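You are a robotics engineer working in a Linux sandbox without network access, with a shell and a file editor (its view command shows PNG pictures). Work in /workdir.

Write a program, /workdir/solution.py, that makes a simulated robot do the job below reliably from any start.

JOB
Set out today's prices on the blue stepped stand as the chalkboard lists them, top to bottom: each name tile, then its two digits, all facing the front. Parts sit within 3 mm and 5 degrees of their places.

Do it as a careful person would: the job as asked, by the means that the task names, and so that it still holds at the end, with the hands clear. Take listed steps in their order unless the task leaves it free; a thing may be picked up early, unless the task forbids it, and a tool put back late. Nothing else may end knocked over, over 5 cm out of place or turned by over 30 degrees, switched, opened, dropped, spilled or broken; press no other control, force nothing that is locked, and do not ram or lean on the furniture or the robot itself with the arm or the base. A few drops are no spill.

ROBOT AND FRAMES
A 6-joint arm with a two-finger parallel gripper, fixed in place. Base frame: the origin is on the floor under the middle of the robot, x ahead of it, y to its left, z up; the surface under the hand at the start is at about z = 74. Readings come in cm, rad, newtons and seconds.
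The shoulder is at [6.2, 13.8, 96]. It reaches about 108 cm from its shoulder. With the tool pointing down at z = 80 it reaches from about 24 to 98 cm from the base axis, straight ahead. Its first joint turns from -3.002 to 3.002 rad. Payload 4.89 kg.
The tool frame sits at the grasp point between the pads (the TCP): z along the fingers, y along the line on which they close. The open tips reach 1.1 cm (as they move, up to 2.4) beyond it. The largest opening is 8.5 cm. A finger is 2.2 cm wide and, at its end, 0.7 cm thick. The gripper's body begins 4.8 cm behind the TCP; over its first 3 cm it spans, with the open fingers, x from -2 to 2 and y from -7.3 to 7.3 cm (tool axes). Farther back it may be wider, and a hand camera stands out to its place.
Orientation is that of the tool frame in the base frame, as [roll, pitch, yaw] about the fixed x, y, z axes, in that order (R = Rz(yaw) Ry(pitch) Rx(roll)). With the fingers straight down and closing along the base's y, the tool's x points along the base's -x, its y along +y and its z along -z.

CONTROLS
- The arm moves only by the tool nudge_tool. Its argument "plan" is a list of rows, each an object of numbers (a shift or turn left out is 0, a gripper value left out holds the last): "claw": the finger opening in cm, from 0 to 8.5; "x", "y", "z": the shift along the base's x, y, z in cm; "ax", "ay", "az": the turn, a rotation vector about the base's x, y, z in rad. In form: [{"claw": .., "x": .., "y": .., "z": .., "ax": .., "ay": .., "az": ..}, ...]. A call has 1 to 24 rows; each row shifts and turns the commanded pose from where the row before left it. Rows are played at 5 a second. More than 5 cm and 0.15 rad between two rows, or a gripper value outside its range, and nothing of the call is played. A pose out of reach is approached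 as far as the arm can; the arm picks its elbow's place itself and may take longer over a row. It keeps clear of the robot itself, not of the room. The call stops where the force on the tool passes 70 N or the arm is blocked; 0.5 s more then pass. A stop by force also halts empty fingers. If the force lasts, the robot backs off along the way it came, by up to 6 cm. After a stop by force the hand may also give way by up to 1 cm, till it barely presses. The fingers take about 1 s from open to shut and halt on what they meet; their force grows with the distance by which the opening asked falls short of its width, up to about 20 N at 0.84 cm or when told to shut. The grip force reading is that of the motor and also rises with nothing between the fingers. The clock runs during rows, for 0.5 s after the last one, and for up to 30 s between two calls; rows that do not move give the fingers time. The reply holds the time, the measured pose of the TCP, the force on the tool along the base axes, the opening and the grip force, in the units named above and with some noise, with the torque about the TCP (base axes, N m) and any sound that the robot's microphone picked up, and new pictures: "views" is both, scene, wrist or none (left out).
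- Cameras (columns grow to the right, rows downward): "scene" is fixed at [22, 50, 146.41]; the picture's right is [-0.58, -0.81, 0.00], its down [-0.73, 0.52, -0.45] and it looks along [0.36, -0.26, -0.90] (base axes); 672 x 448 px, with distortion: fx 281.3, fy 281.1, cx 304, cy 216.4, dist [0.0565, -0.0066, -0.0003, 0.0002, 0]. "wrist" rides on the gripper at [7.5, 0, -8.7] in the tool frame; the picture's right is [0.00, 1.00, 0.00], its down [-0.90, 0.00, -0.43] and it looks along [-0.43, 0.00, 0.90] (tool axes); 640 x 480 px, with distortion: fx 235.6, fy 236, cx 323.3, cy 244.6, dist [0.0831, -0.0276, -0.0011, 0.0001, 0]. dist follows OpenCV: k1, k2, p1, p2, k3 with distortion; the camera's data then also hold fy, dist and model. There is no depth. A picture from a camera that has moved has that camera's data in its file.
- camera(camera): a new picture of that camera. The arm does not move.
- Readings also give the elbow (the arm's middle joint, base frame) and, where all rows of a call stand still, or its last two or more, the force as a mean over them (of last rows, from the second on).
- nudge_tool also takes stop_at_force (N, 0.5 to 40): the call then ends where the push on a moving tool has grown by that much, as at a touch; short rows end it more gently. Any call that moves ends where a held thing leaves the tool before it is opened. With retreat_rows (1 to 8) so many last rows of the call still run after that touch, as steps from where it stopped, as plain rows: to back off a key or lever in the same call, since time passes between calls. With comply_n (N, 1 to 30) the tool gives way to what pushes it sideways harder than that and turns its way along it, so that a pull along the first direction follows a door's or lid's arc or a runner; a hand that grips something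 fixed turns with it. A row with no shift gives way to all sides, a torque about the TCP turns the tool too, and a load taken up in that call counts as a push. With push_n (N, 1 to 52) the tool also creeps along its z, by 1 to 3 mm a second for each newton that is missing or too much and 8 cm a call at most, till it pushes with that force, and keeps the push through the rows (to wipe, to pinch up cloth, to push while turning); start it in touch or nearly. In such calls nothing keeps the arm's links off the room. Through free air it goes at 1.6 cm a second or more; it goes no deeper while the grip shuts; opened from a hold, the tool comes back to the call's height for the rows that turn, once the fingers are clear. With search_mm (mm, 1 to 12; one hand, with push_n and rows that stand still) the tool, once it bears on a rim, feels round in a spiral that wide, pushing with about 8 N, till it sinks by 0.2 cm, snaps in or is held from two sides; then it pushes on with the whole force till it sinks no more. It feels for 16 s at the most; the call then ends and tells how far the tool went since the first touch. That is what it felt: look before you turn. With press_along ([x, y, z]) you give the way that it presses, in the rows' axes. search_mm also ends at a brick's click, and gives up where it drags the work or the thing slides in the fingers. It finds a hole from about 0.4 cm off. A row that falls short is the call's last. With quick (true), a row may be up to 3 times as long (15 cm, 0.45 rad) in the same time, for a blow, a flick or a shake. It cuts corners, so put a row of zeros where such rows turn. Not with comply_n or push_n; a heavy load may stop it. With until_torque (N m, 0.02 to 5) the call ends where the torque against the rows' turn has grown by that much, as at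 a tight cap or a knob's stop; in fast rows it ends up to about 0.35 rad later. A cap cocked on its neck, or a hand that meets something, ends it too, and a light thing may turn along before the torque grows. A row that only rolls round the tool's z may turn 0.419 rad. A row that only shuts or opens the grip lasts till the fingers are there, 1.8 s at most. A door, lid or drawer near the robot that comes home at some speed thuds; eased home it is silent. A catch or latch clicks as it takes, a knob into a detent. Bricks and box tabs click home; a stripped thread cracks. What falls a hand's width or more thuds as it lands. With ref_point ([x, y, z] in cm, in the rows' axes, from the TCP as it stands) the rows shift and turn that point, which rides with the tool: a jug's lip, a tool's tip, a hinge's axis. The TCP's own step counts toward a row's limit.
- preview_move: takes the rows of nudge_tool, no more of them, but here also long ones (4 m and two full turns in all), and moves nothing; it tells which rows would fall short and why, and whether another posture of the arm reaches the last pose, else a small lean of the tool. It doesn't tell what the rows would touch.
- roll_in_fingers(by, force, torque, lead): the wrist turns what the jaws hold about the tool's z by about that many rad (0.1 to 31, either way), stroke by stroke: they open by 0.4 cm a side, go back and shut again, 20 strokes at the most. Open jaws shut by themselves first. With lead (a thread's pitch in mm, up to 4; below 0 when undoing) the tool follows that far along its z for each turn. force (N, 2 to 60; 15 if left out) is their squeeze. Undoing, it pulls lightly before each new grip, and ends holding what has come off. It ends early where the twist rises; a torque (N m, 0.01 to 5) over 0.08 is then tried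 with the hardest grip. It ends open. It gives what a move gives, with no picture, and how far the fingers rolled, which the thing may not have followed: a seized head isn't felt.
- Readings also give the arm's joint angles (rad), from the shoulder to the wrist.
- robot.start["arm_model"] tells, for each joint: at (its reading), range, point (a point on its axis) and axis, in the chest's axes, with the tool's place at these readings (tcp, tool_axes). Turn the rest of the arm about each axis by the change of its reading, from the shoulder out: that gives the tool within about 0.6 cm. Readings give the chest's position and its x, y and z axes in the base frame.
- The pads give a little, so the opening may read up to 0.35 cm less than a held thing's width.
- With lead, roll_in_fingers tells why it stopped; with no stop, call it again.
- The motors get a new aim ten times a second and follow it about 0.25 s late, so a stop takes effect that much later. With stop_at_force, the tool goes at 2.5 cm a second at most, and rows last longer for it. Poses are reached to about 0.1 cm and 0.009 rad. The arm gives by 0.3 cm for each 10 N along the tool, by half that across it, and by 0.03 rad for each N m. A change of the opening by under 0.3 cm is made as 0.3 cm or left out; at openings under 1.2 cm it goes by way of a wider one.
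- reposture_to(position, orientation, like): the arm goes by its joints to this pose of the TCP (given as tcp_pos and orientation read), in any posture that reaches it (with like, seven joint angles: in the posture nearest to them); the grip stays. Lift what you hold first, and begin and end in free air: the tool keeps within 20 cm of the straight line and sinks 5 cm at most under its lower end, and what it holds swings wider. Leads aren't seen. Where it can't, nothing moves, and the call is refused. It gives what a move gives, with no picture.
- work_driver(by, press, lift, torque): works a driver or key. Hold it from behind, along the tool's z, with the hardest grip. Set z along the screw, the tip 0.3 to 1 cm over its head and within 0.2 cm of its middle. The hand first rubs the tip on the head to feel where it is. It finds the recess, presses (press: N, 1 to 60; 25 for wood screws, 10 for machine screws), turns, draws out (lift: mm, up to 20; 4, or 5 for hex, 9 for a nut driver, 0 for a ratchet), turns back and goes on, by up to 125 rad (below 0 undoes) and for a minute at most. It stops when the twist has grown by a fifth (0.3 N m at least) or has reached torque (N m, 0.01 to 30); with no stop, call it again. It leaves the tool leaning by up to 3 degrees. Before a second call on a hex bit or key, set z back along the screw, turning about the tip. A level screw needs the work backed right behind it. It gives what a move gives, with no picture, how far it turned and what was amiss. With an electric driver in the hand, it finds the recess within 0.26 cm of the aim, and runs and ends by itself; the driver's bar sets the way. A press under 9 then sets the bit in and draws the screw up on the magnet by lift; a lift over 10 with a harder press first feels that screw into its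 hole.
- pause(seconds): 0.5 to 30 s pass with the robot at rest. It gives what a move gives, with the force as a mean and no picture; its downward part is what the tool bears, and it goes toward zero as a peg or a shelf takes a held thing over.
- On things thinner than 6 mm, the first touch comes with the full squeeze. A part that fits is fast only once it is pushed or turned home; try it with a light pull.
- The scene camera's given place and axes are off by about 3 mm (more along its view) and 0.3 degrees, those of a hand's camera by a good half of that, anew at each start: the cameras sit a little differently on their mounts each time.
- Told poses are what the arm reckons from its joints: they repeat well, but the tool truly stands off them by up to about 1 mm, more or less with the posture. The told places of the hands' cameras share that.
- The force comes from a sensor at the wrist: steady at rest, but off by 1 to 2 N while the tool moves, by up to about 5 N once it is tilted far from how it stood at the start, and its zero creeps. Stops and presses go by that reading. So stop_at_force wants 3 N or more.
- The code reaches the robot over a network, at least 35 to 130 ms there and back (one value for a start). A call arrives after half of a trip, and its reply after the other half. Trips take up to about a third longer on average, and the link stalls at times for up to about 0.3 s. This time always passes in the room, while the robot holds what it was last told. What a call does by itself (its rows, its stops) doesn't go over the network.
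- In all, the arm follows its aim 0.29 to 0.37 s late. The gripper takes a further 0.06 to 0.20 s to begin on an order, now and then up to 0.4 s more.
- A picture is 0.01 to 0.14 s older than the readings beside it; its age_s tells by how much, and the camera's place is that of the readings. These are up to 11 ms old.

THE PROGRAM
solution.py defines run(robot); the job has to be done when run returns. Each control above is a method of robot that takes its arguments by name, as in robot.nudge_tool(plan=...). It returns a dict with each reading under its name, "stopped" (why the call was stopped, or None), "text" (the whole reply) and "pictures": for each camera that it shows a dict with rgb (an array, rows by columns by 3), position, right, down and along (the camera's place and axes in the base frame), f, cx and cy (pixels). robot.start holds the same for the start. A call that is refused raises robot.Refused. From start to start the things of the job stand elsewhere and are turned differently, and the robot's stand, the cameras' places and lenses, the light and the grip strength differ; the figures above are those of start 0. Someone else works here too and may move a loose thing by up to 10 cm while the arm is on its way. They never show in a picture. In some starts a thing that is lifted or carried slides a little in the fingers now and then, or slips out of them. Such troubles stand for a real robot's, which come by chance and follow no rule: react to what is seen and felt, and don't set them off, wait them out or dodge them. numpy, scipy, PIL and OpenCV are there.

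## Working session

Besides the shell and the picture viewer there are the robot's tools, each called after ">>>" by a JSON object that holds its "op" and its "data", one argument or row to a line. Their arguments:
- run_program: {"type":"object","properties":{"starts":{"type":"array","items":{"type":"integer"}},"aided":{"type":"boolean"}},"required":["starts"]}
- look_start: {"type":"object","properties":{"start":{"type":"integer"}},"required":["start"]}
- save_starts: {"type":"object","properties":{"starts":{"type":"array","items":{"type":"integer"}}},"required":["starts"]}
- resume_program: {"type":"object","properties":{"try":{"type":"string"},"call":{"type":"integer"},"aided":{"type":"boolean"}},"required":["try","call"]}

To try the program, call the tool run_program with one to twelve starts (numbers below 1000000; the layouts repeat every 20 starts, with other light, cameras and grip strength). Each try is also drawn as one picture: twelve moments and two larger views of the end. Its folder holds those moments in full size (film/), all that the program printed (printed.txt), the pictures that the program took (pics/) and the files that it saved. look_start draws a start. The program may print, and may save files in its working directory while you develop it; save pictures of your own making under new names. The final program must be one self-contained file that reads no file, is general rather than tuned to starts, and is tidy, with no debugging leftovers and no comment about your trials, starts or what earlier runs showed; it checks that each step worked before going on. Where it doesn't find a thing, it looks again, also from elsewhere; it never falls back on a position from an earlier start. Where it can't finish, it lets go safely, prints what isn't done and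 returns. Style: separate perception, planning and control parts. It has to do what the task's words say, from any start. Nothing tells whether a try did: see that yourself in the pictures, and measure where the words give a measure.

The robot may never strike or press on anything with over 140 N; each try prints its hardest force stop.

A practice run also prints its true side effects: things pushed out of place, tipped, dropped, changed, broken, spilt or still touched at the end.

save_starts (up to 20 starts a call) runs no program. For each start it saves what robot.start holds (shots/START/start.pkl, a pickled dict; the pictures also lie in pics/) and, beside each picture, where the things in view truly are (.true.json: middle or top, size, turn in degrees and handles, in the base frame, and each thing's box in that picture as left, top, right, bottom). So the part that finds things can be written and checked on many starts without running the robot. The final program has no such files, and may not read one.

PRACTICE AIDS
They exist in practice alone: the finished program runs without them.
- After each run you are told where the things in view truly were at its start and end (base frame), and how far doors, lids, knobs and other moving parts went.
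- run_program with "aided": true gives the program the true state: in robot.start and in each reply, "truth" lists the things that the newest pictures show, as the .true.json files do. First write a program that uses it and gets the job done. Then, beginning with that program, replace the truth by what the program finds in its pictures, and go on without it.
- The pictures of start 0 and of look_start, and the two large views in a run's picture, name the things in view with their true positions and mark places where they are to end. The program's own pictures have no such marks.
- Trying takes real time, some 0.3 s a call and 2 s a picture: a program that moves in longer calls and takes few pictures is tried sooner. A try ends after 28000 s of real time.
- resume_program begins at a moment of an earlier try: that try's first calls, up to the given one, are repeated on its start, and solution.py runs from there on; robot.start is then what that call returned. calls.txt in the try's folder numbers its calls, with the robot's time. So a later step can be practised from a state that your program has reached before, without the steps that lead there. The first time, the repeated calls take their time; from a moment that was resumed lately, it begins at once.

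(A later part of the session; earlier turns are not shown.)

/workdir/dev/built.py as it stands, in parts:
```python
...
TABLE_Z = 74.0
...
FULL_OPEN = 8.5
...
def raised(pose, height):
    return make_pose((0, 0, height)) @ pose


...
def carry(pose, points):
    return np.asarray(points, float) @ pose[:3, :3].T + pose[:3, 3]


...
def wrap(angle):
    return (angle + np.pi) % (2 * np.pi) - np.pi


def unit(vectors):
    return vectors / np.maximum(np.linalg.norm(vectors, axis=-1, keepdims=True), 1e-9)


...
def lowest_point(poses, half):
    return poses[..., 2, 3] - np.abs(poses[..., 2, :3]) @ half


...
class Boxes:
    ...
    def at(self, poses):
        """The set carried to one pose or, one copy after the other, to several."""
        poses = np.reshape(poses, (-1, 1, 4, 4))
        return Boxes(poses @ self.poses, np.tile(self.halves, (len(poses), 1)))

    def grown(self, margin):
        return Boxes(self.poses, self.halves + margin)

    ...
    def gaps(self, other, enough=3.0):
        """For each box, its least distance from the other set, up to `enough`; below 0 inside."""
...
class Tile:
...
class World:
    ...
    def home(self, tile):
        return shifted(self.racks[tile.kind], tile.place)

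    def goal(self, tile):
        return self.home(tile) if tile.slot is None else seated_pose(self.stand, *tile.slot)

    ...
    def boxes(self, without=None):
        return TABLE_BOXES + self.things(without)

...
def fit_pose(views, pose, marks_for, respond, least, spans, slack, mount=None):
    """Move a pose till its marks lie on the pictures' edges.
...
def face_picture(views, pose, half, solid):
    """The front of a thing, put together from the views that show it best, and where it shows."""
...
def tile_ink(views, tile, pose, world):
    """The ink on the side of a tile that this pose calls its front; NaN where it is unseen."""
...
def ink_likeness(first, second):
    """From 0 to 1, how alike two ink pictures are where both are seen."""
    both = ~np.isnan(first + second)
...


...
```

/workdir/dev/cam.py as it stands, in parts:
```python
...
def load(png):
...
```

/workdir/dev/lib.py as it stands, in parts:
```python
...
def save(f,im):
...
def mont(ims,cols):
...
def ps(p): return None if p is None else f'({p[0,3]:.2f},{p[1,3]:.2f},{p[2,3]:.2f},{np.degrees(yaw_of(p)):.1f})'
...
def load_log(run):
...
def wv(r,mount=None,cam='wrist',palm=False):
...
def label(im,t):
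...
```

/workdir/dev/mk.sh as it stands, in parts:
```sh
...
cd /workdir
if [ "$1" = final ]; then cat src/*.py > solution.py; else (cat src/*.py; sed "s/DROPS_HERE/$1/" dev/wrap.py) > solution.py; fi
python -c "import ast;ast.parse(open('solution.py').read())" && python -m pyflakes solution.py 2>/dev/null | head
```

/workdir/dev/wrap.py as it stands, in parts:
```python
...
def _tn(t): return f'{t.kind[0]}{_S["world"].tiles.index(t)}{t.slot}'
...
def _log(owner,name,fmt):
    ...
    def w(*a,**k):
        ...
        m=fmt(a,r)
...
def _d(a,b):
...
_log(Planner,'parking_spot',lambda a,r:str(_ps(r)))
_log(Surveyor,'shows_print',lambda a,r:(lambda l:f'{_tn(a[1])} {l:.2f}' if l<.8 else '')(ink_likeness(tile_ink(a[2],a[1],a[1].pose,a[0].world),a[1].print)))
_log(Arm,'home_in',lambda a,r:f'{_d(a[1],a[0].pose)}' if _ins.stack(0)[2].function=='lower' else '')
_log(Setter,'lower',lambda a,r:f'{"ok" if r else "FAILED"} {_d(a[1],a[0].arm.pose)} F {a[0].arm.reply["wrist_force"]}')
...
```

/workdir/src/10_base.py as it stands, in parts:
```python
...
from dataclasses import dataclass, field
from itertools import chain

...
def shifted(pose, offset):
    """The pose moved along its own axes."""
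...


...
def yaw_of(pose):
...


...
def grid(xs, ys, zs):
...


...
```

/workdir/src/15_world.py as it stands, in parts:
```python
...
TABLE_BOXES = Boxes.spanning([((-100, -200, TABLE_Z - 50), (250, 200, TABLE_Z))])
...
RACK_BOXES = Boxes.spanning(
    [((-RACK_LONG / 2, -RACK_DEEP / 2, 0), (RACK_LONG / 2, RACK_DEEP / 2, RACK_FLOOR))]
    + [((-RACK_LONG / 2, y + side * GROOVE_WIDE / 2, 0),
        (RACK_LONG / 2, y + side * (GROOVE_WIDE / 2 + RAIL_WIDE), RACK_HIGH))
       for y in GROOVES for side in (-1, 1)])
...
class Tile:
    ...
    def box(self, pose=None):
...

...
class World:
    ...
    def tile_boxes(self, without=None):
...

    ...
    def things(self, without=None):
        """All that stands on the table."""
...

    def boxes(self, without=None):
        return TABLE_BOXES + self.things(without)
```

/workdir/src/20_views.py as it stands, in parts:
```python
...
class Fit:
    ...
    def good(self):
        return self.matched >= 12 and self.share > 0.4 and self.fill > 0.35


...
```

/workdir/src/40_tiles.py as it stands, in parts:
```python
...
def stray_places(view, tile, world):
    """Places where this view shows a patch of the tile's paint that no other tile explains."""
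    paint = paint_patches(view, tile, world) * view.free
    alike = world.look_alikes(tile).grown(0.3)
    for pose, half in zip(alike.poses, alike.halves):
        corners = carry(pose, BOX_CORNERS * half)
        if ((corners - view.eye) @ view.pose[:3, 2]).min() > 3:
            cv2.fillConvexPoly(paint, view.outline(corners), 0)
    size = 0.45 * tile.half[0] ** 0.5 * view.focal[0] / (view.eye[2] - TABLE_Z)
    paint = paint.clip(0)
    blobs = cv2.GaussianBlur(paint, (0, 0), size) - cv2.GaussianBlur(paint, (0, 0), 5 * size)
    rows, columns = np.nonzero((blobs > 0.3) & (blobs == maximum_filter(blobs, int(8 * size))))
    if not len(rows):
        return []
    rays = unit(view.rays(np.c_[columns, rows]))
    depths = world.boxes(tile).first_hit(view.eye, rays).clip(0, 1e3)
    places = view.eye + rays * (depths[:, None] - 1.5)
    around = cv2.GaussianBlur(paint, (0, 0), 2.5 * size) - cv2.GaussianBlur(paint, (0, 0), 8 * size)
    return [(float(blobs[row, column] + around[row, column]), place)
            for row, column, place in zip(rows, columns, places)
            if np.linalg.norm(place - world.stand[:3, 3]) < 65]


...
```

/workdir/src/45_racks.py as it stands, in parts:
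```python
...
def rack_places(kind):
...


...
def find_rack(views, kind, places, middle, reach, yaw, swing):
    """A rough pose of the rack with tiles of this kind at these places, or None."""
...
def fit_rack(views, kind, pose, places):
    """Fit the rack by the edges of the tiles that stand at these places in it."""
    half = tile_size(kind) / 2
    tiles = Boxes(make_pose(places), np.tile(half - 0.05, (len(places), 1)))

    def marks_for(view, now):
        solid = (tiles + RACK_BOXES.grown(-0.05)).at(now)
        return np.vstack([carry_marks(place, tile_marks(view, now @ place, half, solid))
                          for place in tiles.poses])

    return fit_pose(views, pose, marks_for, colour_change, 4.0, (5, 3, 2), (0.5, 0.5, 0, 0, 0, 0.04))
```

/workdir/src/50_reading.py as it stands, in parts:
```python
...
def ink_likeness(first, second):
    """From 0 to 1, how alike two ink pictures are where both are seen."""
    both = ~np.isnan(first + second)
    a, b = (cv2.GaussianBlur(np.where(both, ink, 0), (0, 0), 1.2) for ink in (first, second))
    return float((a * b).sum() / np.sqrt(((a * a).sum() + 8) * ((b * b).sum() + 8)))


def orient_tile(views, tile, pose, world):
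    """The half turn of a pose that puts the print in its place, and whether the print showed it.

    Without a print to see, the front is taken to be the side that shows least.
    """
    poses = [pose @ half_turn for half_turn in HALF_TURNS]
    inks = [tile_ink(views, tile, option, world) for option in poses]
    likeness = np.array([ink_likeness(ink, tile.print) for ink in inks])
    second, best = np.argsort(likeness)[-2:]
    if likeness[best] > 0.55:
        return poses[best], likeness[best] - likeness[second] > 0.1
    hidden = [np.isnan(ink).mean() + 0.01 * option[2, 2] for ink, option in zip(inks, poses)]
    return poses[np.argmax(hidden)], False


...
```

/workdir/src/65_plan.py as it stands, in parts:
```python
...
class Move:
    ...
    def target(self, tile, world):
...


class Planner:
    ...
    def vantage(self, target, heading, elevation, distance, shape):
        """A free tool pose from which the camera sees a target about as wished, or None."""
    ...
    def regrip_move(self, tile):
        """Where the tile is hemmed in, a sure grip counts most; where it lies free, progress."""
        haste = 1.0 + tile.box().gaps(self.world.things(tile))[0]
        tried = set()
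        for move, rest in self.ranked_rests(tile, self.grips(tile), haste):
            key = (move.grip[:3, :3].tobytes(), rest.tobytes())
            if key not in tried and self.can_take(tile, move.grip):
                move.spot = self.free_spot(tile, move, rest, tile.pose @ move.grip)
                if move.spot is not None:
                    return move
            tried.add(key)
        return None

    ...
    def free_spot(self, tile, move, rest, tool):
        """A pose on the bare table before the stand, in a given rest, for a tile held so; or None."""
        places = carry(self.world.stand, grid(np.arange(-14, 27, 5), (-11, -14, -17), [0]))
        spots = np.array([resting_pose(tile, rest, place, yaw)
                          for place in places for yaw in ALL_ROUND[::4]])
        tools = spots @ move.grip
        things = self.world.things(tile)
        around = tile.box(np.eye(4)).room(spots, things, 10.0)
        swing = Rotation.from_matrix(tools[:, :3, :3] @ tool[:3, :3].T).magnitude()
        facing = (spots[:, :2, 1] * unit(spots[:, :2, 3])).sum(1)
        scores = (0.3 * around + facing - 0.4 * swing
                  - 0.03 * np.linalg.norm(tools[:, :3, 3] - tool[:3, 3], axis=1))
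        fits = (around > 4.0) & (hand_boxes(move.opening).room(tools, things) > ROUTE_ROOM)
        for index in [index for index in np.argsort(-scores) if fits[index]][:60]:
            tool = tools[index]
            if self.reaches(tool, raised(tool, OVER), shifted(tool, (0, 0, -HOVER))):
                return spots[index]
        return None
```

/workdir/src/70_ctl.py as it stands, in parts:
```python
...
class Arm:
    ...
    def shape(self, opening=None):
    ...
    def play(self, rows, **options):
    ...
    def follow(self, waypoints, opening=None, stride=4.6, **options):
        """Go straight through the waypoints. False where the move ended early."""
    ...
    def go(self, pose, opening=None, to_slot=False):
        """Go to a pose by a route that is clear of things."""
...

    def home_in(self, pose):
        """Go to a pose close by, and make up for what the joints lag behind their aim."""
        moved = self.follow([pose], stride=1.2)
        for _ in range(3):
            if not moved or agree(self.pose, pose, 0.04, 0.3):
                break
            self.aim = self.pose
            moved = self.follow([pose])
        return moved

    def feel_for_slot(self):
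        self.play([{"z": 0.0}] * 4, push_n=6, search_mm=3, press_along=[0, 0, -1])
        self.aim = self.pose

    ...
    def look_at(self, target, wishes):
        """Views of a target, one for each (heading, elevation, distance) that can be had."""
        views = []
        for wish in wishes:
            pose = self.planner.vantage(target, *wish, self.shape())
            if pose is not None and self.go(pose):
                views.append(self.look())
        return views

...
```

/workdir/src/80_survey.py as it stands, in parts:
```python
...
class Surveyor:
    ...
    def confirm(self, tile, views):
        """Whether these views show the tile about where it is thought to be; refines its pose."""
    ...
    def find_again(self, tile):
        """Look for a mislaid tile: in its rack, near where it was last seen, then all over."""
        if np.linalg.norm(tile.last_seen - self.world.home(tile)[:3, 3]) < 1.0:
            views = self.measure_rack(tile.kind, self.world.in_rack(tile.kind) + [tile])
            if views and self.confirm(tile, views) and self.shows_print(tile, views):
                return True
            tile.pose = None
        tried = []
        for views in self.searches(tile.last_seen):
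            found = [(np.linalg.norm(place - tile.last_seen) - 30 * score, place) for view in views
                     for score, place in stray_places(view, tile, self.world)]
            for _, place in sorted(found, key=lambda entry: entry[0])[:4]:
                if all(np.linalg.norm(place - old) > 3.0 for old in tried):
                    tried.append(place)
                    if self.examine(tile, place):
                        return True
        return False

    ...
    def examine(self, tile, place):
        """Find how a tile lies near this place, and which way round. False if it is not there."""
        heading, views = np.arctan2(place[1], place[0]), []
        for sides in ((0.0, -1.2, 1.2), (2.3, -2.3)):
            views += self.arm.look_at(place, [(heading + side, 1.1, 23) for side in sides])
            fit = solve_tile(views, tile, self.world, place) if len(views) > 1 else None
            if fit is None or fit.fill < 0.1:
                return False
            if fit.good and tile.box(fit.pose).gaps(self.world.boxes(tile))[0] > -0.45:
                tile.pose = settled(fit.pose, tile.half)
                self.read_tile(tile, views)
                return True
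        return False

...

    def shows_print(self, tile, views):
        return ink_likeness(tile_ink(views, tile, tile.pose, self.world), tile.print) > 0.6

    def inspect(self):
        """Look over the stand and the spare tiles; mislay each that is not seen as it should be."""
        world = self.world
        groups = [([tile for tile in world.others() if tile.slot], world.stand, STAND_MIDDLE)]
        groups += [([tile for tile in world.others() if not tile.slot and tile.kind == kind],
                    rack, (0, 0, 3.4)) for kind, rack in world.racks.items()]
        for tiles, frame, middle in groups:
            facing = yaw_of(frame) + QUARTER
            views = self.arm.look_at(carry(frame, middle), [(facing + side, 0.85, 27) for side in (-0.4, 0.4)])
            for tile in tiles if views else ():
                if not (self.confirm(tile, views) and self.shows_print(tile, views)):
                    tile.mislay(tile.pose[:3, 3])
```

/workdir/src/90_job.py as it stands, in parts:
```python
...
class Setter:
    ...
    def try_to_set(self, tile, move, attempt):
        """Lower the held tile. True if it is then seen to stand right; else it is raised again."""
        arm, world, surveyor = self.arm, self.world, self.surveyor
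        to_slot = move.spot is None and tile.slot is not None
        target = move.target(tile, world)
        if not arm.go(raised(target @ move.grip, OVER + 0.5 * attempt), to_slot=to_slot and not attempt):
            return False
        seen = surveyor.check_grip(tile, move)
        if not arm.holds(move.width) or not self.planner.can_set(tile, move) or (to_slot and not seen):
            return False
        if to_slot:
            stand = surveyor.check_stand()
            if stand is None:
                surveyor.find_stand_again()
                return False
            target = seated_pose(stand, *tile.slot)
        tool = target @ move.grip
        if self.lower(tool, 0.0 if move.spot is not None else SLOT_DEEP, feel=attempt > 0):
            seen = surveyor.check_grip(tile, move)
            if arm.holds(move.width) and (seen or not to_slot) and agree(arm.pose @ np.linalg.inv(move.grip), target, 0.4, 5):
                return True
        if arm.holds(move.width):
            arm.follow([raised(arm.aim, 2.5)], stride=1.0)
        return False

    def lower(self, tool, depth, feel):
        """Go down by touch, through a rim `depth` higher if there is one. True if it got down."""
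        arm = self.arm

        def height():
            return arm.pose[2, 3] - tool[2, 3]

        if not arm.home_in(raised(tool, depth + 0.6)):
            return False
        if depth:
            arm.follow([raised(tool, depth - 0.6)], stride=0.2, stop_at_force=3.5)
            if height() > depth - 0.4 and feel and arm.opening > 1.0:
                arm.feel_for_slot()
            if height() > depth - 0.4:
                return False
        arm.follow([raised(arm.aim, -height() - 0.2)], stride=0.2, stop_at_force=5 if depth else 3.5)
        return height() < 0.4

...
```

```bash
cd /workdir && cat >> dev/lib.py <<'E'
def world_at(run,L,i):
    """the program's world as it was at call i of a run of the real program"""
    run=run if run.startswith('/') else '/workdir/runs/'+run
    W=pickle.load(open(run+'/world.pkl','rb'));s=L[i]['world']
    w=World(s['stand'],s['board'],s['racks'],[Tile(**t) for t in W['tiles']],W['backdrop'])
    for t,(p,k) in zip(w.tiles,s['tiles']): t.pose,t.up_known=p,k
    return w,s
def shots(L,pat,lo=0,hi=10**9):
    import re
    return [i for i,r in enumerate(L) if 'wrist' in r['pictures'] and re.search(pat,r['tag']) and lo<=i<=hi]
def inkim(a): return np.where(np.isnan(a)[...,None],(80,0,80),np.nan_to_num(a)[...,None]*255*np.ones(3))
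E
cat > dev/t23.py <<'E'
from lib import *
run='009_start0';L=load_log(run);I=shots(L,'inspect',0,346);print(I)
w,s=world_at(run,L,I[-1]);V=[wv(L[i],s['mount']) for i in I]
ims=[]
for t in w.tiles:
    if t.slot:
        ink=tile_ink(V,t,w.goal(t),w);pic,_=face_picture(V,w.goal(t),t.half,w.boxes(t).grown(.05))
        ims.append(label(cv2.resize(np.vstack([inkim(t.print),inkim(ink),pic]),None,fx=1.6,fy=1.6),f'{ink_likeness(ink,t.print):.2f}'))
a=np.hstack(ims);b=np.hstack([v.image for v in V])
save('dev/m.png',mont([a,b],1))
E
python dev/t23.py
```

```text
[343, 345]
```

View /workdir/dev/m.png

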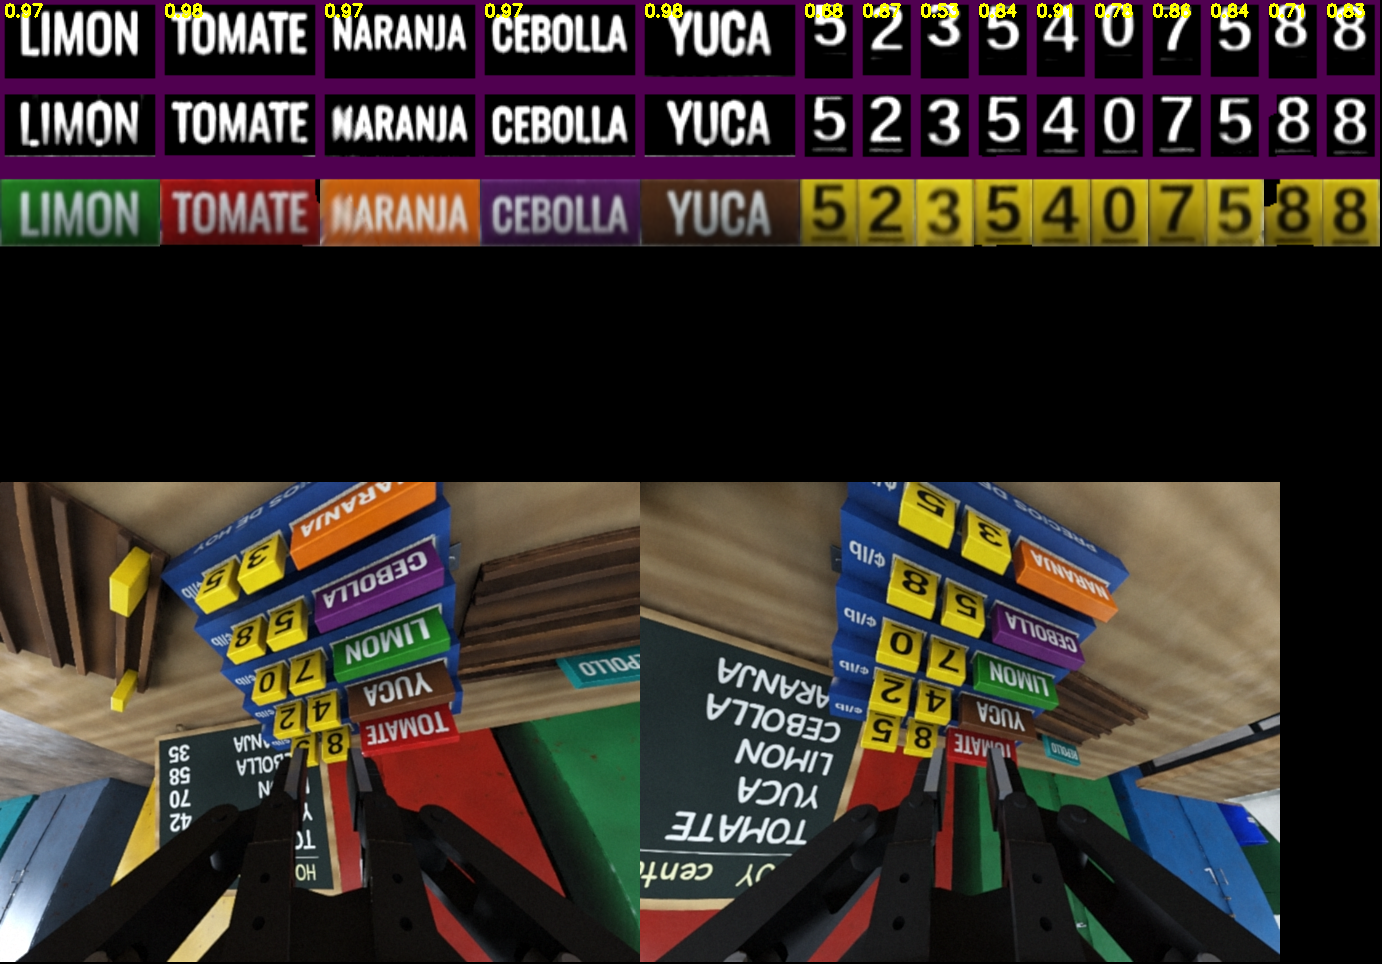

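```bash
cd /workdir && cat > dev/t24.py <<'E'
from lib import *
run=sys.argv[1];L=load_log(run)
i=0;n=0
while i<len(L) and n<14:
    if L[i]['tag'].endswith('lower/home_in'):
        j=i
        while L[j]['tag'].endswith('lower/home_in'): j+=1
        s=''
        for k in range(i,j+1):
            r=L[k];mv=np.sum([[row.get(a,0) for a in 'xyz'] for row in r['kw']['plan']],0)*10
            got=(np.array(r['tcp_pos'])-L[k-1]['tcp_pos'])*10
            dq=(np.array(r['joint angles'])-L[k-1]['joint angles'])[[0,1,3,4,5,6]]*1000
            s+=f"   ask {mv.round(1)} got {got.round(1)} dq {dq.round(0)}\n"
        print(i,'\n'+s,end='');i=j;n+=1
    i+=1
E
python dev/t24.py 009_start0
```

```text
40 
   ask [  0.4  -0.  -18.5] got [  0.5  -0.3 -18.5] dq [-1. 14. 25. 40.  0.  0.]
   ask [  0.   0. -12.] got [  0.4   0.3 -12. ] dq [ 0. 12. 14. 24.  0.  0.]
58 
   ask [ -0.2   0.1 -17.8] got [  0.6  -0.3 -18.1] dq [ -5.  17.  18.  28. -12.  -5.]
   ask [-0.5 -0.4 -0. ] got [-1.1 -0.8  0.1] dq [ 0. -1.  5.  1.  0.  0.]
   ask [ 0.6  0.4 -0.1] got [ 0.9  0.8 -0.4] dq [ 0.  1. -5. -1.  0. -9.]
   ask [-0.3 -0.4  0.3] got [-0.9 -0.4  0.2] dq [ 2. -3.  7.  7.  7. 13.]
   ask [  0.   0. -12.] got [  0.4   0.  -11.7] dq [ 0. 10. 14. 24.  0.  0.]
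80 
   ask [  0.9  -0.9 -17.1] got [  1.2  -0.8 -17.5] dq [-10.  13.  21.  32. -26. -11.]
   ask [-0.   0.1  0.9] got [0.2 0.5 1.5] dq [  0.   6. -12. -20.  -2.  -2.]
   ask [-0.2 -0.4 -0.6] got [-0.8 -1.  -1.2] dq [ 1. -6. 10. 14.  7.  4.]
   ask [0.6 0.6 0.6] got [0.5 0.9 0.9] dq [ -1.   4.  -9. -10.  -7.  -2.]
   ask [  0.   0. -12.] got [  0.4  -0.2 -12. ] dq [ 0. 10. 16. 24.  0. -2.]
101 
   ask [  0.5  -0.3 -18.2] got [  0.4  -1.2 -18. ] dq [-5. 19. 21. 37. -9. -6.]
   ask [-0.2  1.4 -0.3] got [-0.4  2.  -0.6] dq [  2.   7. -14. -19.  -3.   2.]
   ask [ 0.2 -0.6  0.3] got [ 0.8 -0.7 -0.1] dq [-2.  0.  0.  0.  0. -2.]
   ask [-0.6  0.1  0.4] got [-1.   0.7  0.8] dq [ 3. -2.  2.  2.  7.  6.]
   ask [  0.   0. -12.] got [  0.    0.  -11.4] dq [ 0. 12. 12. 26.  0. -2.]
122 
   ask [ -0.5   0.4 -18.9] got [ -0.5   0.5 -18.9] dq [-3. 19. 19. 35. -7. -2.]
   ask [-0.1  0.5  0.7] got [ 0.  -0.1  0.1] dq [1. 0. 0. 0. 0. 0.]
   ask [-0.1  0.6  0.6] got [-0.1  1.2  1.2] dq [-1.  1. -5. -7. -5. -7.]
   ask [ 0.  -0.6 -0.6] got [ 0.1 -1.3 -0.9] dq [-2. -1.  5.  3.  0.  7.]
   ask [  0.   0. -12.] got [ -0.1   0.1 -11.8] dq [ 2. 12. 13. 25.  0.  0.]
143 
   ask [  0.3  -0.2 -18.4] got [  0.2  -0.3 -19.1] dq [ -6.  22.  16.  29. -12.  -4.]
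   ask [  0.   0. -12.] got [  0.1   0.  -11.1] dq [ 0. 13. 12. 25. -2.  0.]
160 
   ask [ -0.3   0.2 -18.6] got [ -0.8   0.8 -18.5] dq [ 5. 23. 21. 47.  8.  5.]
   ask [ 0.2 -0.9  0.3] got [ 0.4 -1.3  0.1] dq [ -5.   2.  -7. -15.  -5.  -5.]
   ask [-0.2  0.4  0.2] got [0.6 0.6 0.7] dq [ 3. -4.  9. 19.  5.  4.]
   ask [-0.8 -0.2 -0.5] got [-1.3 -0.1 -0.1] dq [ -1.   2.  -5. -16.  -5.  -9.]
   ask [  0.   0. -12.] got [  0.2  -0.1 -12.5] dq [ 0. 17. 12. 30.  0.  0.]
181 
   ask [  0.2  -0.1 -19.7] got [  0.4  -0.2 -19.6] dq [ -5.  26.  15.  34. -12.  -4.]
   ask [0.6 1.  0.9] got [0.2 1.1 1. ] dq [  2.   6. -12. -14.   3.  11.]
   ask [ 0.4 -0.1 -0.1] got [-0.1 -0.1 -0.1] dq [-2. -4.  7. 12. -3. -2.]
   ask [ 0.5 -0.  -0. ] got [ 1.5  0.3 -0.2] dq [  2.   5. -10. -14.   3.  -7.]
   ask [  0.   0. -12.] got [ -0.4  -0.2 -11.8] dq [ 0. 14. 12. 28.  0.  0.]
202 
   ask [  0.4  -0.9 -18. ] got [  0.8  -1.2 -17.9] dq [-5. 22. 16. 33. -7. -6.]
   ask [-0.7  0.7  0.6] got [-1.1  0.8  1.2] dq [ 2. -1.  0. -2.  0. 11.]
   ask [ 0.4 -0.1 -0.6] got [ 0.   0.1 -1.3] dq [ 1.  3. -7. -9.  4.  2.]
   ask [ 0.4 -0.2  0.7] got [ 0.9 -0.6  1.1] dq [-1.  0. -2. -3.  0.  0.]
   ask [  0.   0. -12.] got [-0.3  0.6 -8.5] dq [ 0. 11.  7. 19.  0.  0.]
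210 
   ask [  0.1  -0.3 -23.5] got [  0.2   0.  -23.7] dq [ 0. 28. 26. 54.  0.  0.]
   ask [-0.1  0.3 -0.1] got [-0.1  0.  -0.2] dq [  1.   3.  -9. -12.   4.   2.]
   ask [  0.   0. -12.] got [  0.2   0.3 -12.2] dq [ 0. 16. 13. 26.  0.  0.]
230 
   ask [  0.2  -0.3 -18.3] got [ -0.3   0.3 -18.9] dq [ -3.  30.   9.  28. -10.  -4.]
   ask [0.2 0.  0.5] got [ 1.1 -0.2  1.2] dq [-2. -2. -2. -4. -2.  7.]
   ask [-0.9  0.2 -0.7] got [-1.2  0.7 -1.4] dq [5. 2. 3. 9. 9. 6.]
   ask [ 0.3 -0.5  0.7] got [0.  0.  0.8] dq [  2.   2.  -8. -16.   3.  -9.]
   ask [  0.   0. -12.] got [ -0.2  -0.5 -11.3] dq [ 0. 16. 10. 28.  0.  2.]
251 
   ask [ -0.7   0.5 -17.2] got [ -0.7   0.7 -17.3] dq [ 5. 28. 10. 35. 14.  7.]
   ask [-0.2  0.  -0.2] got [ 0.1 -0.1 -0.1] dq [ -1.  -4.   7.  12.  -5. -11.]
   ask [-0.3  0.1 -0.1] got [-0.8 -0.8 -0.7] dq [ 1.  4. -3. -9.  3.  0.]
   ask [0.5 0.9 0.6] got [0.8 1.3 0.8] dq [ 4.  0. -2.  2.  9.  5.]
   ask [  0.   0. -12.] got [  0.3   0.1 -11.6] dq [ 0. 17.  9. 28.  0.  0.]
273 
   ask [  0.2  -0.2 -18.5] got [ -0.6  -0.8 -19.1] dq [ -9.  25.  21.  40. -21.  -9.]
   ask [ 0.9 -0.4  0.9] got [1.5 0.2 1.3] dq [ 0.  2. -5. -3.  0.  9.]
   ask [-0.6 -0.6 -0.4] got [-0.4 -0.7 -0.1] dq [ -3.   1.  -6. -14.  -1.  -9.]
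   ask [-0.2  0.1 -0.3] got [-0.2 -0.1 -0.1] dq [1. 0. 2. 3. 0. 0.]
   ask [  0.   0. -12.] got [ -0.3  -0.1 -12.1] dq [ 0. 18. 11. 28.  0.  0.]
292 
   ask [  0.1  -0.4 -18.7] got [ -0.1   0.1 -18.1] dq [-3. 31. 14. 44. -9. -4.]
   ask [  0.   0. -12.] got [  0.1  -0.1 -11.9] dq [ 0. 23. 10. 29.  0.  0.]
```

```bash
cd /workdir && python - <<'E'
def sub(f,a,b):
    s=open(f).read(); assert s.count(a)==1,(f,a,s.count(a)); open(f,'w').write(s.replace(a,b))
f='src/45_racks.py'
sub(f,'''    return fit_pose(views, pose, marks_for, colour_change, 4.0, (5, 3, 2), (0.5, 0.5, 0, 0, 0, 0.04))
''','''    def fit_from(start):
        return fit_pose(views, start, marks_for, colour_change, 4.0, (5, 3, 2), (0.5, 0.5, 0, 0, 0, 0.04))

    fits = [fit_from(shifted(pose, offset)) for offset in grid([-0.3, 0.3], [-0.6, 0, 0.6], [0])]
    return fit_from(max(fits, key=lambda fit: fit.matched).pose)
''')
f='src/50_reading.py'
sub(f,'''    both = ~np.isnan(first + second)
    a, b = (cv2.GaussianBlur(np.where(both, ink, 0), (0, 0), 1.2) for ink in (first, second))
    return float((a * b).sum() / np.sqrt(((a * a).sum() + 8) * ((b * b).sum() + 8)))
''','''    def likeness(shift):
        moved = np.roll(second, shift, (0, 1))
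        both = ~np.isnan(first + moved)
        a, b = (cv2.GaussianBlur(np.where(both, ink, 0), (0, 0), 1.2) for ink in (first, moved))
        return float((a * b).sum() / np.sqrt(((a * a).sum() + 8) * ((b * b).sum() + 8)))

    return max(likeness(shift) for shift in product(range(-2, 3), repeat=2))
''')
sub(f,'''how alike two ink pictures are where both are seen."""''','''how alike two ink pictures are where both are seen, give or take a shift."""''')
sub('src/10_base.py','from itertools import chain','from itertools import chain, product')
E
cat > dev/t25.py <<'E'
from lib import *
run='009_start0';L=load_log(run)
for kind,I in (('name',shots(L,'measure_rack',0,22)),('digit',shots(L,'measure_rack',23,28))):
    w,s=world_at(run,L,I[-1]);V=[wv(L[i],s['mount']) for i in I];r=w.racks[kind]
    p=find_rack(V,kind,rack_places(kind),r[:2,3],13,yaw_of(r),.6);t=time.time();f=fit_rack(V,kind,p,rack_places(kind));print(ps(p),ps(f.pose),f.share,time.time()-t)
    w.racks[kind]=f.pose
    for t in w.tiles: t.pose=w.home(t)
    P=[tile_ink(V,t,t.pose,w) for t in w.tiles if t.kind==kind]
T=[t for t in w.tiles if t.kind=='digit']
I=shots(L,'inspect',0,346);w2,s=world_at(run,L,I[-1]);V=[wv(L[i],s['mount']) for i in I]
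for j,t in enumerate([t for t in w2.tiles if t.kind=='digit']):
    if t.slot:
        ink=tile_ink(V,t,w2.goal(t),w2);l=np.array([ink_likeness(ink,p) for p in P])
        print('521340757889'[j] if 0 else j,l[j].round(2),l.round(2),'flip',round(ink_likeness(ink[::-1,::-1].copy(),P[j]),2))
E
python dev/t25.py
```

```text
(45.79,70.01,74.00,-53.4) (45.24,70.01,74.00,-54.6) 0.7791545189504373 0.8269467353820801
(65.74,12.76,74.00,-14.1) (66.02,13.27,74.00,-14.5) 0.7837162837162838 1.478180170059204
0 0.93 [0.93 0.51 0.47 0.7  0.93 0.58 0.74 0.38 0.93 0.79 0.8  0.78] flip 0.34
1 0.94 [0.57 0.94 0.62 0.79 0.57 0.54 0.65 0.76 0.57 0.71 0.73 0.71] flip 0.34
3 0.94 [0.74 0.78 0.72 0.94 0.74 0.67 0.74 0.66 0.74 0.83 0.84 0.81] flip 0.42
4 0.94 [0.94 0.58 0.53 0.76 0.94 0.59 0.76 0.46 0.93 0.8  0.82 0.81] flip 0.33
5 0.95 [0.57 0.54 0.67 0.68 0.58 0.95 0.71 0.54 0.58 0.72 0.71 0.69] flip 0.35
6 0.94 [0.76 0.66 0.46 0.75 0.76 0.73 0.94 0.51 0.76 0.84 0.84 0.87] flip 0.31
7 0.92 [0.42 0.75 0.65 0.64 0.42 0.51 0.49 0.92 0.42 0.52 0.54 0.59] flip 0.47
8 0.94 [0.93 0.54 0.5  0.73 0.94 0.61 0.76 0.42 0.94 0.81 0.82 0.82] flip 0.28
9 0.94 [0.82 0.74 0.54 0.85 0.81 0.71 0.84 0.56 0.82 0.94 0.94 0.84] flip 0.4
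10 0.95 [0.81 0.73 0.56 0.84 0.8  0.72 0.85 0.54 0.81 0.95 0.95 0.84] flip 0.48
```

```bash
cd /workdir && cat > dev/ed.py <<'E'
def sub(f,a,b):
    f='/workdir/'+f;s=open(f).read(); assert s.count(a)==1,(f,a,s.count(a)); open(f,'w').write(s.replace(a,b))
def cut(f,a,b,new):
    f='/workdir/'+f;s=open(f).read();i=s.index(a);j=s.index(b,i) if b else len(s);open(f,'w').write(s[:i]+new+s[j:])
E
cd dev && python - <<'E'
from ed import *
sub('src/20_views.py','self.matched >= 12 and self.share > 0.4 and self.fill > 0.35','self.matched >= 12 and self.fill > 0 and self.share > 0.6 - 0.25 * self.fill')
sub('src/40_tiles.py','if np.linalg.norm(place - world.stand[:3, 3]) < 65]','if np.linalg.norm(place - tile.last_seen) < 40 and place[2] < TABLE_Z + 18]')
sub('src/50_reading.py','def orient_tile(','''def shows_print(views, tile, world):
    """Whether a tile's own print, and no other, is seen where its pose has it."""
    ink = tile_ink(views, tile, tile.pose, world)
    best = max(ink_likeness(ink, other.print) for other in world.tiles if other.kind == tile.kind)
    return ink_likeness(ink, tile.print) > max(0.7, best - 0.04)


def orient_tile(''')
f='src/80_survey.py'
cut(f,'    def shows_print(','    def inspect(','')
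sub(f,'self.shows_print(tile, views):\n                return True','shows_print(views, tile, self.world):\n                return True')
sub(f,'if not (self.confirm(tile, views) and self.shows_print(tile, views)):','if not shows_print(views, tile, world):')
sub(f,'(facing + side, 0.85, 27)','(facing + side, 0.85, 29)')
sub(f,'''            if fit is None or fit.fill < 0.1:
                return False
            if fit.good and tile.box(fit.pose).gaps(self.world.boxes(tile))[0] > -0.45:
''','''            if fit is None or fit.fill < 0 or fit.share < 0.3:
                return False
            if fit.good and fit.share > 0.55 and self.world.has_room(tile, fit.pose):
''')
sub('src/15_world.py','''    def boxes(self, without=None):
        return TABLE_BOXES + self.things(without)
''','''    def boxes(self, without=None):
        return TABLE_BOXES + self.things(without)

    def has_room(self, tile, pose):
        """Whether a tile can be at this pose, sunk in nothing but a slot."""
        hard = TABLE_BOXES + RACK_BOXES.at(list(self.racks.values())) + self.tile_boxes(tile)
        return tile.box(pose).gaps(hard)[0] > -0.45
''')
f='src/65_plan.py'
sub(f,'haste = 1.0 + tile.box().gaps(self.world.things(tile))[0]','haste = 1.0 + max(tile.box().gaps(self.world.things(tile))[0], 0)')
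sub(f,'''        facing = (spots[:, :2, 1] * unit(spots[:, :2, 3])).sum(1)
        scores = (0.3 * around + facing - 0.4 * swing
''','''        # The next grip is easiest where it closes along the line from the robot to the tile.
        closing = 1 if abs(rest[2, 1]) < 0.5 else 0 if tile.kind == "digit" else 2
        radial = (spots[:, :2, closing] * unit(spots[:, :2, 3])).sum(1)
        scores = (0.3 * around + np.abs(radial) + 0.3 * radial - 0.3 * swing
                  + self.random.normal(0, 0.1, len(spots))
''')
f='src/70_ctl.py'
cut(f,'    def home_in(','    def feel_for_slot(','''    def home_in(self, pose, point=(0, 0, 0)):
        """Go to a pose close by, and make up for how far a point of the tool ends beside its aim."""
        moved = self.follow([pose], stride=1.2)
        for _ in range(3):
            x, y, _ = carry(pose, point) - carry(self.pose, point)
            if not moved or np.hypot(x, y) < 0.045:
                break
            moved = self.play([{"x": 0.6 * x, "y": 0.6 * y}])
        return moved

''')
sub(f,'if pose is not None and self.go(pose):','if pose is not None and self.go(pose, None if len(self.load.poses) else FULL_OPEN):')
sub(f,'self.planner.vantage(target, *wish, self.shape())','self.planner.vantage(target, *wish, self.shape(FULL_OPEN))')
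f='src/90_job.py'
sub(f,'if not arm.home_in(raised(tool, depth + 0.6)):','if not arm.home_in(raised(tool, depth + 0.6), foot):')
sub(f,'def lower(self, tool, depth, feel):','def lower(self, tool, foot, depth, feel):')
sub(f,'''        if self.lower(tool, 0.0 if''','''        foot = carry(np.linalg.inv(tool), np.r_[target[:2, 3], lowest_point(target, tile.half)])
        if self.lower(tool, foot, 0.0 if''')
sub(f,'target, 0.4, 5)','target, 0.45, 8)')
f='dev/wrap.py'
cut(f,"_log(Surveyor,'shows_print'","_log(Arm,'home_in'","""_log(None,'shows_print',lambda a,r:(lambda l:f'{_tn(a[1])} {l:.2f} {r}' if l<.88 or not r else '')(ink_likeness(tile_ink(a[0],a[1],a[1].pose,a[2]),a[1].print)))
""")
sub(f,"lambda a,r:f'{_d(a[1],a[0].pose)}' if","lambda a,r:f'{((carry(a[0].pose,a[2])-carry(a[1],a[2]))*10).round(1)}' if")
E
cd .. && python dev/t22.py | tr '|' '\n' | grep -E "X|r1|r2|\(0,0\) .\(0,0\)"; dev/mk.sh None
cat > dev/sum.sh <<'E'
#!/bin/bash
# the unusual lines of a run's log
for d in "$@"; do echo "== $d"; grep -vE "home_in|search_pose|fit_stand share (0.[7-9]|1.0).*deg $|(confirm|check_grip).*share (0.[6-9]|1.0).*fill (0.[6-9]|1.0).*d \[-?[01]\.[0-9], -?[01]\.[0-9], -?[01]\.[0-9]\]|lower ok|STOP.*try_to_set/lower.*changed by|MOVE.*,77.40,.*known True w1.4 o3.4.*tilt 0 to None" $d/out.txt | sed 's/up\[-\?0.0, -\?0.0, 1.0\]/U/g' | cut -c1-${W:-190} | head -${N:-60}; done
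E
chmod +x dev/sum.sh
```

```text
(no output)
```

>>> {"op": "run_program", "data": {
  "starts": [4,6,18]
}}

```text
start 4: the program ran to its end; ended at 536 s after 340 calls; force stops 0; side effects: none; picture: runs/010_start4/film.png
truly, at the start (base frame, cm): lime name tile middle [29.0, 59.7, 77.4], turned -58.0 degrees; orange name tile middle [35.9, 48.6, 77.4], turned -58.0 degrees; tomato name tile middle [35.0, 63.3, 77.4], turned -58.0 degrees; onion name tile middle [41.8, 52.3, 77.4], turned -58.0 degrees; cassava name tile middle [47.8, 55.9, 77.4], turned -58.0 degrees; number five tile middle [74.4, 18.2, 77.4], turned -52.0 degrees; number three tile middle [78.5, 13.0, 77.4], turned -52.0 degrees; number zero tile middle [82.5, 7.7, 77.4], turned -52.0 degrees; number eight tile middle [86.5, 2.5, 77.4], turned -52.0 degrees; number two tile middle [80.0, 22.5, 77.4], turned -52.0 degrees; number five tile middle [84.0, 17.3, 77.4], turned -52.0 degrees; number seven tile middle [88.0, 12.0, 77.4], turned -52.0 degrees; number eight tile middle [92.1, 6.8, 77.4], turned -52.0 degrees; number four tile middle [89.5, 21.5, 77.4], turned -52.0 degrees; number five tile middle [93.6, 16.3, 77.4], turned -52.0 degrees
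truly, at the end (base frame, cm): lime name tile middle [62.0, 42.4, 82.8], turned -45.0 degrees; orange name tile middle [55.7, 36.2, 78.4], turned -45.0 degrees; tomato name tile middle [68.2, 48.6, 87.2], turned -45.0 degrees; onion name tile middle [58.9, 39.3, 80.6], turned -45.0 degrees; cassava name tile middle [65.1, 45.5, 85.0], turned -45.0 degrees; number five tile middle [64.8, 27.2, 78.4], turned -45.0 degrees; number three tile middle [61.5, 30.3, 78.4], turned -45.0 degrees; number zero tile middle [71.0, 33.3, 82.8], turned -45.0 degrees; number eight tile middle [67.9, 30.3, 80.6], turned -45.0 degrees; number two tile middle [74.1, 36.6, 85.0], turned -45.0 degrees; number five tile middle [77.2, 39.6, 87.2], turned -45.0 degrees; number seven tile middle [67.8, 36.6, 82.8], turned -45.0 degrees; number eight tile middle [74.0, 42.9, 87.2], turned -45.0 degrees; number four tile middle [70.9, 39.7, 85.0], turned -45.0 degrees; number five tile middle [64.7, 33.5, 80.6], turned -45.0 degrees
The prices are set out.
END clock 535.8 calls 341

start 6: the program ran to its end; ended at 550 s after 335 calls; force stops 0; side effects: none; picture: runs/010_start6/film.png
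truly, at the start (base frame, cm): lime name tile middle [65.7, 20.2, 77.4], turned -58.0 degrees; orange name tile middle [72.6, 9.1, 77.4], turned -58.0 degrees; tomato name tile middle [71.6, 23.9, 77.4], turned -58.0 degrees; onion name tile middle [78.5, 12.8, 77.4], turned -58.0 degrees; cassava name tile middle [84.5, 16.6, 77.4], turned -58.0 degrees; number five tile middle [46.3, -31.0, 77.4], turned -67.0 degrees; number three tile middle [48.8, -37.1, 77.4], turned -67.0 degrees; number zero tile middle [51.4, -43.2, 77.4], turned -67.0 degrees; number eight tile middle [53.9, -49.3, 77.4], turned -67.0 degrees; number two tile middle [52.8, -28.3, 77.4], turned -67.0 degrees; number five tile middle [55.3, -34.4, 77.4], turned -67.0 degrees; number seven tile middle [57.9, -40.5, 77.4], turned -67.0 degrees; number eight tile middle [60.4, -46.6, 77.4], turned -67.0 degrees; number four tile middle [61.8, -31.7, 77.4], turned -67.0 degrees; number five tile middle [64.3, -37.8, 77.4], turned -67.0 degrees; number tile rack middle [56.6, -37.5, 74.8], turned -67.0 degrees
truly, at the end (base frame, cm): lime name tile middle [63.8, -3.8, 82.8], turned -90.0 degrees; orange name tile middle [55.0, -3.8, 78.4], turned -90.0 degrees; tomato name tile middle [72.6, -3.9, 87.2], turned -90.0 degrees; onion name tile middle [59.4, -3.9, 80.6], turned -90.0 degrees; cassava name tile middle [68.2, -3.9, 85.0], turned -90.0 degrees; number five tile middle [59.4, -12.0, 80.6], turned -90.0 degrees; number three tile middle [55.0, -12.0, 78.4], turned -90.0 degrees; number zero tile middle [63.8, -16.6, 82.8], turned -90.0 degrees; number eight tile middle [59.4, -16.7, 80.6], turned -90.0 degrees; number two tile middle [68.2, -16.7, 85.0], turned -90.0 degrees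; number five tile middle [72.6, -16.6, 87.2], turned -90.0 degrees; number seven tile middle [63.8, -12.0, 82.8], turned -90.0 degrees; number eight tile middle [72.6, -12.0, 87.2], turned -90.0 degrees; number four tile middle [68.2, -12.0, 85.0], turned -90.0 degrees; number five tile middle [55.1, -16.6, 78.4], turned -90.0 degrees; number tile rack middle [56.6, -37.5, 74.8], turned -67.0 degrees
solution.py:748: RuntimeWarning: overflow encountered in square
  layers.append(1 / (1 + (distance / 1.6) ** 2))
The prices are set out.
END clock 550.0 calls 336

start 18: the program ran to its end; ended at 529 s after 321 calls; force stops 0; side effects: none; picture: runs/010_start18/film.png
truly, at the start (base frame, cm): lime name tile middle [66.7, 14.8, 77.4], turned -110.0 degrees; orange name tile middle [62.2, 2.6, 77.4], turned -110.0 degrees; tomato name tile middle [73.2, 12.5, 77.4], turned -110.0 degrees; onion name tile middle [68.8, 0.2, 77.4], turned -110.0 degrees; cassava name tile middle [75.4, -2.1, 77.4], turned -110.0 degrees; number five tile middle [56.4, -45.4, 77.4], turned -73.0 degrees; number three tile middle [58.4, -51.7, 77.4], turned -73.0 degrees; number zero tile middle [60.3, -58.0, 77.4], turned -73.0 degrees; number eight tile middle [62.3, -64.3, 77.4], turned -73.0 degrees; number two tile middle [63.0, -43.3, 77.4], turned -73.0 degrees; number five tile middle [65.0, -49.6, 77.4], turned -73.0 degrees; number seven tile middle [67.0, -55.9, 77.4], turned -73.0 degrees; number eight tile middle [69.0, -62.2, 77.4], turned -73.0 degrees; number four tile middle [71.7, -47.5, 77.4], turned -73.0 degrees; number five tile middle [73.7, -53.8, 77.4], turned -73.0 degrees
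truly, at the end (base frame, cm): lime name tile middle [63.8, -18.9, 82.8], turned -90.0 degrees; orange name tile middle [54.9, -18.9, 78.4], turned -90.0 degrees; tomato name tile middle [72.6, -18.8, 87.2], turned -90.0 degrees; onion name tile middle [59.3, -18.9, 80.6], turned -90.0 degrees; cassava name tile middle [68.2, -18.7, 85.0], turned -90.0 degrees; number five tile middle [59.4, -27.1, 80.6], turned -90.0 degrees; number three tile middle [55.0, -27.0, 78.4], turned -90.0 degrees; number zero tile middle [63.8, -31.6, 82.8], turned -90.0 degrees; number eight tile middle [72.6, -27.0, 87.2], turned -90.0 degrees; number two tile middle [68.2, -31.6, 85.0], turned -90.0 degrees; number five tile middle [72.6, -31.6, 87.2], turned -90.0 degrees; number seven tile middle [63.8, -27.0, 82.8], turned -90.0 degrees; number eight tile middle [59.4, -31.6, 80.6], turned -90.0 degrees; number four tile middle [68.2, -27.0, 85.0], turned -90.0 degrees; number five tile middle [55.0, -31.7, 78.4], turned -90.0 degrees
The prices are set out.
END clock 528.9 calls 322
```

```bash
cd /workdir; dev/sum.sh runs/010_*
```

```text
== runs/010_start18
  [6] fit_board share 0.76 n200 fill 1.00 (88.09,-45.35,89.50,y-87.5,up[-0.01, -0.0, 1.0]) 
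  [12] fit_stand share 0.95 n1604 fill 1.00 d [-0.1, 1.8, 0.0]mm [0.0, 0.0, -0.1]deg (54.98,-18.79,77.00,y-90.1,U) mount [0.047, 0.068, -0.059, -0.006, 0.0, -0.002] 
  [16] fit_board share 0.90 n466 fill 1.00 (88.40,-45.37,89.88,y-87.9,U) 
  [22] fit_rack name 3 views share 0.82 n1126 fill 1.00 (71.00,6.34,74.00,y-109.9,U) d [6.5, -1.4, 0.0]mm [0.0, 0.0, 0.1]deg 0.8s
  [28] fit_rack digit 3 views share 0.73 n1453 fill 1.00 (65.98,-52.79,74.00,y-72.6,U) d [0.7, 5.8, 0.0]mm [0.0, 0.0, -0.3]deg 1.3s
  [28] linear_sum_assignment costs [0.31, 0.21, 0.26, 0.26, 0.26] cols [3, 4, 0, 5, 1] next [0.77, 0.61, 0.79, 0.84, 0.8] 
  [28] linear_sum_assignment costs [0.06, 0.21, 0.11, 0.07, 0.12, 0.07, 0.07, 0.18, 0.12, 0.14] cols [3, 8, 0, 10, 7, 6, 5, 1, 9, 4] next [0.61, 0.81, 0.15, 0.18, 0.65, 0.55, 1.23, 0.83, 0.6
  [247] track_tile try_to_set/check_grip d16(1, 2) share 0.76 n42 fill 0.78 d [0.8, -0.1, -4.3]mm [-0.1, -0.3, 0.0]deg 
  [299] track_tile try_to_set/check_grip d14(0, 2) share 0.71 n39 fill -0.06 BAD d [0.0, -0.0, 0.3]mm [0.2, -0.5, 0.1]deg 
The prices are set out.
END clock 528.9 calls 322
== runs/010_start4
  [6] fit_board share 0.90 n212 fill 1.00 (106.99,31.07,89.83,y-51.0,U) 
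  [12] fit_stand share 0.96 n1638 fill 1.00 d [0.2, 1.1, 0.0]mm [0.0, 0.0, -0.1]deg (55.69,36.26,77.00,y-45.1,U) mount [-0.109, -0.116, 0.113, -0.004, 0.001, -0.002] 
  [16] fit_board share 0.96 n476 fill 1.00 (107.22,31.21,89.91,y-51.2,U) 
  [22] fit_rack name 3 views share 0.79 n1086 fill 1.00 (38.37,57.80,74.00,y-58.4,U) d [-8.0, -0.9, 0.0]mm [0.0, 0.0, -0.5]deg 0.9s
  [28] fit_rack digit 3 views share 0.79 n1562 fill 1.00 (85.99,14.70,74.00,y-52.4,U) d [-1.1, 2.3, 0.0]mm [0.0, 0.0, 1.4]deg 1.4s
  [28] linear_sum_assignment costs [0.31, 0.21, 0.28, 0.26, 0.25] cols [3, 4, 0, 5, 1] next [0.77, 0.59, 0.75, 0.85, 0.81] 
  [28] linear_sum_assignment costs [0.11, 0.08, 0.09, 0.05, 0.02, 0.07, 0.05, 0.11, 0.06, 0.06] cols [3, 0, 8, 9, 7, 6, 5, 1, 10, 4] next [0.58, 0.09, 0.11, 0.65, 0.82, 0.6, 1.2, 0.76, 0.09,
  [105] lower FAILED d [0.0, -0.7, -13.5]mm [0.0, 0.2, 0.2]deg F [-0.2, -0.5, 0.9] 
  [113] track_tile try_to_set/check_grip n5(3, 0) share 0.56 n36 fill 0.79 d [-1.0, -0.3, -2.5]mm [0.1, 1.9, 0.1]deg 
  [146] lower FAILED d [-0.3, 0.2, -12.1]mm [-0.1, 0.3, -0.1]deg F [-0.1, -0.1, -0.8] 
  [193] track_tile try_to_set/check_grip d13(2, 1) share 0.71 n30 fill 1.00 d [-2.5, -0.1, -1.2]mm [0.1, 3.9, -0.1]deg 
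  [223] track_tile try_to_set/check_grip n4(1, 0) share 0.73 n47 fill 0.92 d [-2.5, -0.6, -2.5]mm [0.2, 1.3, -0.0]deg 
  [243] track_tile try_to_set/check_grip d14(1, 1) share 0.76 n32 fill 0.99 d [-2.0, -0.1, -1.8]mm [-0.2, 1.6, 0.0]deg 
  [278] track_tile try_to_set/check_grip n3(0, 0) share 0.78 n60 fill 0.53 d [0.5, -0.2, 1.1]mm [0.1, 0.4, 0.0]deg 
  [282] track_tile try_to_set/check_grip n3(0, 0) share 0.64 n41 fill 0.56 d [-1.0, -0.4, -1.4]mm [-0.0, 0.4, 0.0]deg 
  [317] lower FAILED d [-0.6, 0.3, -11.8]mm [0.1, 0.5, -0.3]deg F [-0.4, 0.0, 0.8] 
The prices are set out.
END clock 535.8 calls 341
== runs/010_start6
  [6] fit_board share 0.72 n188 fill 1.00 (82.45,-36.99,89.88,y-89.4,U) 
  [12] fit_stand share 0.95 n1616 fill 1.00 d [-1.5, 0.1, 0.0]mm [0.0, 0.0, -0.1]deg (55.01,-3.85,77.00,y-90.1,U) mount [0.075, 0.327, 0.084, -0.001, -0.002, 0.002] 
  [16] fit_board share 0.88 n454 fill 1.00 (82.91,-37.18,89.84,y-89.9,U) 
  [22] fit_rack name 3 views share 0.79 n1079 fill 1.00 (75.10,18.30,74.00,y-58.0,U) d [-2.3, -1.1, 0.0]mm [0.0, 0.0, 0.9]deg 0.7s
  [28] fit_rack digit 3 views share 0.75 n1494 fill 1.00 (56.57,-37.54,74.00,y-67.5,U) d [-0.3, 3.5, 0.0]mm [0.0, 0.0, -0.4]deg 1.4s
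  [28] linear_sum_assignment costs [0.38, 0.21, 0.27, 0.23, 0.3] cols [3, 4, 0, 5, 1] next [0.74, 0.73, 0.73, 0.82, 0.87] 
  [28] linear_sum_assignment costs [0.17, 0.39, 0.28, 0.29, 0.17, 0.2, 0.15, 0.41, 0.28, 0.35] cols [3, 8, 0, 9, 7, 6, 5, 1, 10, 4] next [0.72, 1.02, 0.38, 0.65, 0.54, 0.66, 1.06, 0.9, 0.28,
  [95] lower FAILED d [0.2, -0.4, -12.7]mm [-0.3, -0.0, 0.1]deg F [0.0, 0.1, -0.8] 
  [117] lower FAILED d [-0.3, -0.4, -12.7]mm [-0.1, 0.2, 0.4]deg F [0.0, -0.9, -0.2] 
  [195] track_tile try_to_set/check_grip d12(2, 2) share 0.58 n32 fill 1.00 d [0.7, -0.3, 0.9]mm [0.1, 0.1, 0.1]deg 
  [200] track_tile try_to_set/check_grip d12(2, 2) share 0.76 n32 fill 1.00 d [-3.2, 0.2, -1.6]mm [0.2, 4.4, 0.0]deg 
  [217] track_tile try_to_set/check_grip n4(1, 0) share 0.55 n36 fill 0.99 d [-0.3, -0.1, -0.6]mm [-0.1, 0.3, -0.2]deg 
  [258] track_tile release/confirm d15(1, 2) share 0.55 n24 fill 1.00 d [-0.5, -0.2, 0.0]mm [0.0, 0.0, -0.6]deg 
  [271] lower FAILED d [0.0, -0.4, -14.2]mm [0.1, 0.1, -0.2]deg F [0.7, 0.5, 0.0] 
The prices are set out.
END clock 550.0 calls 336
```

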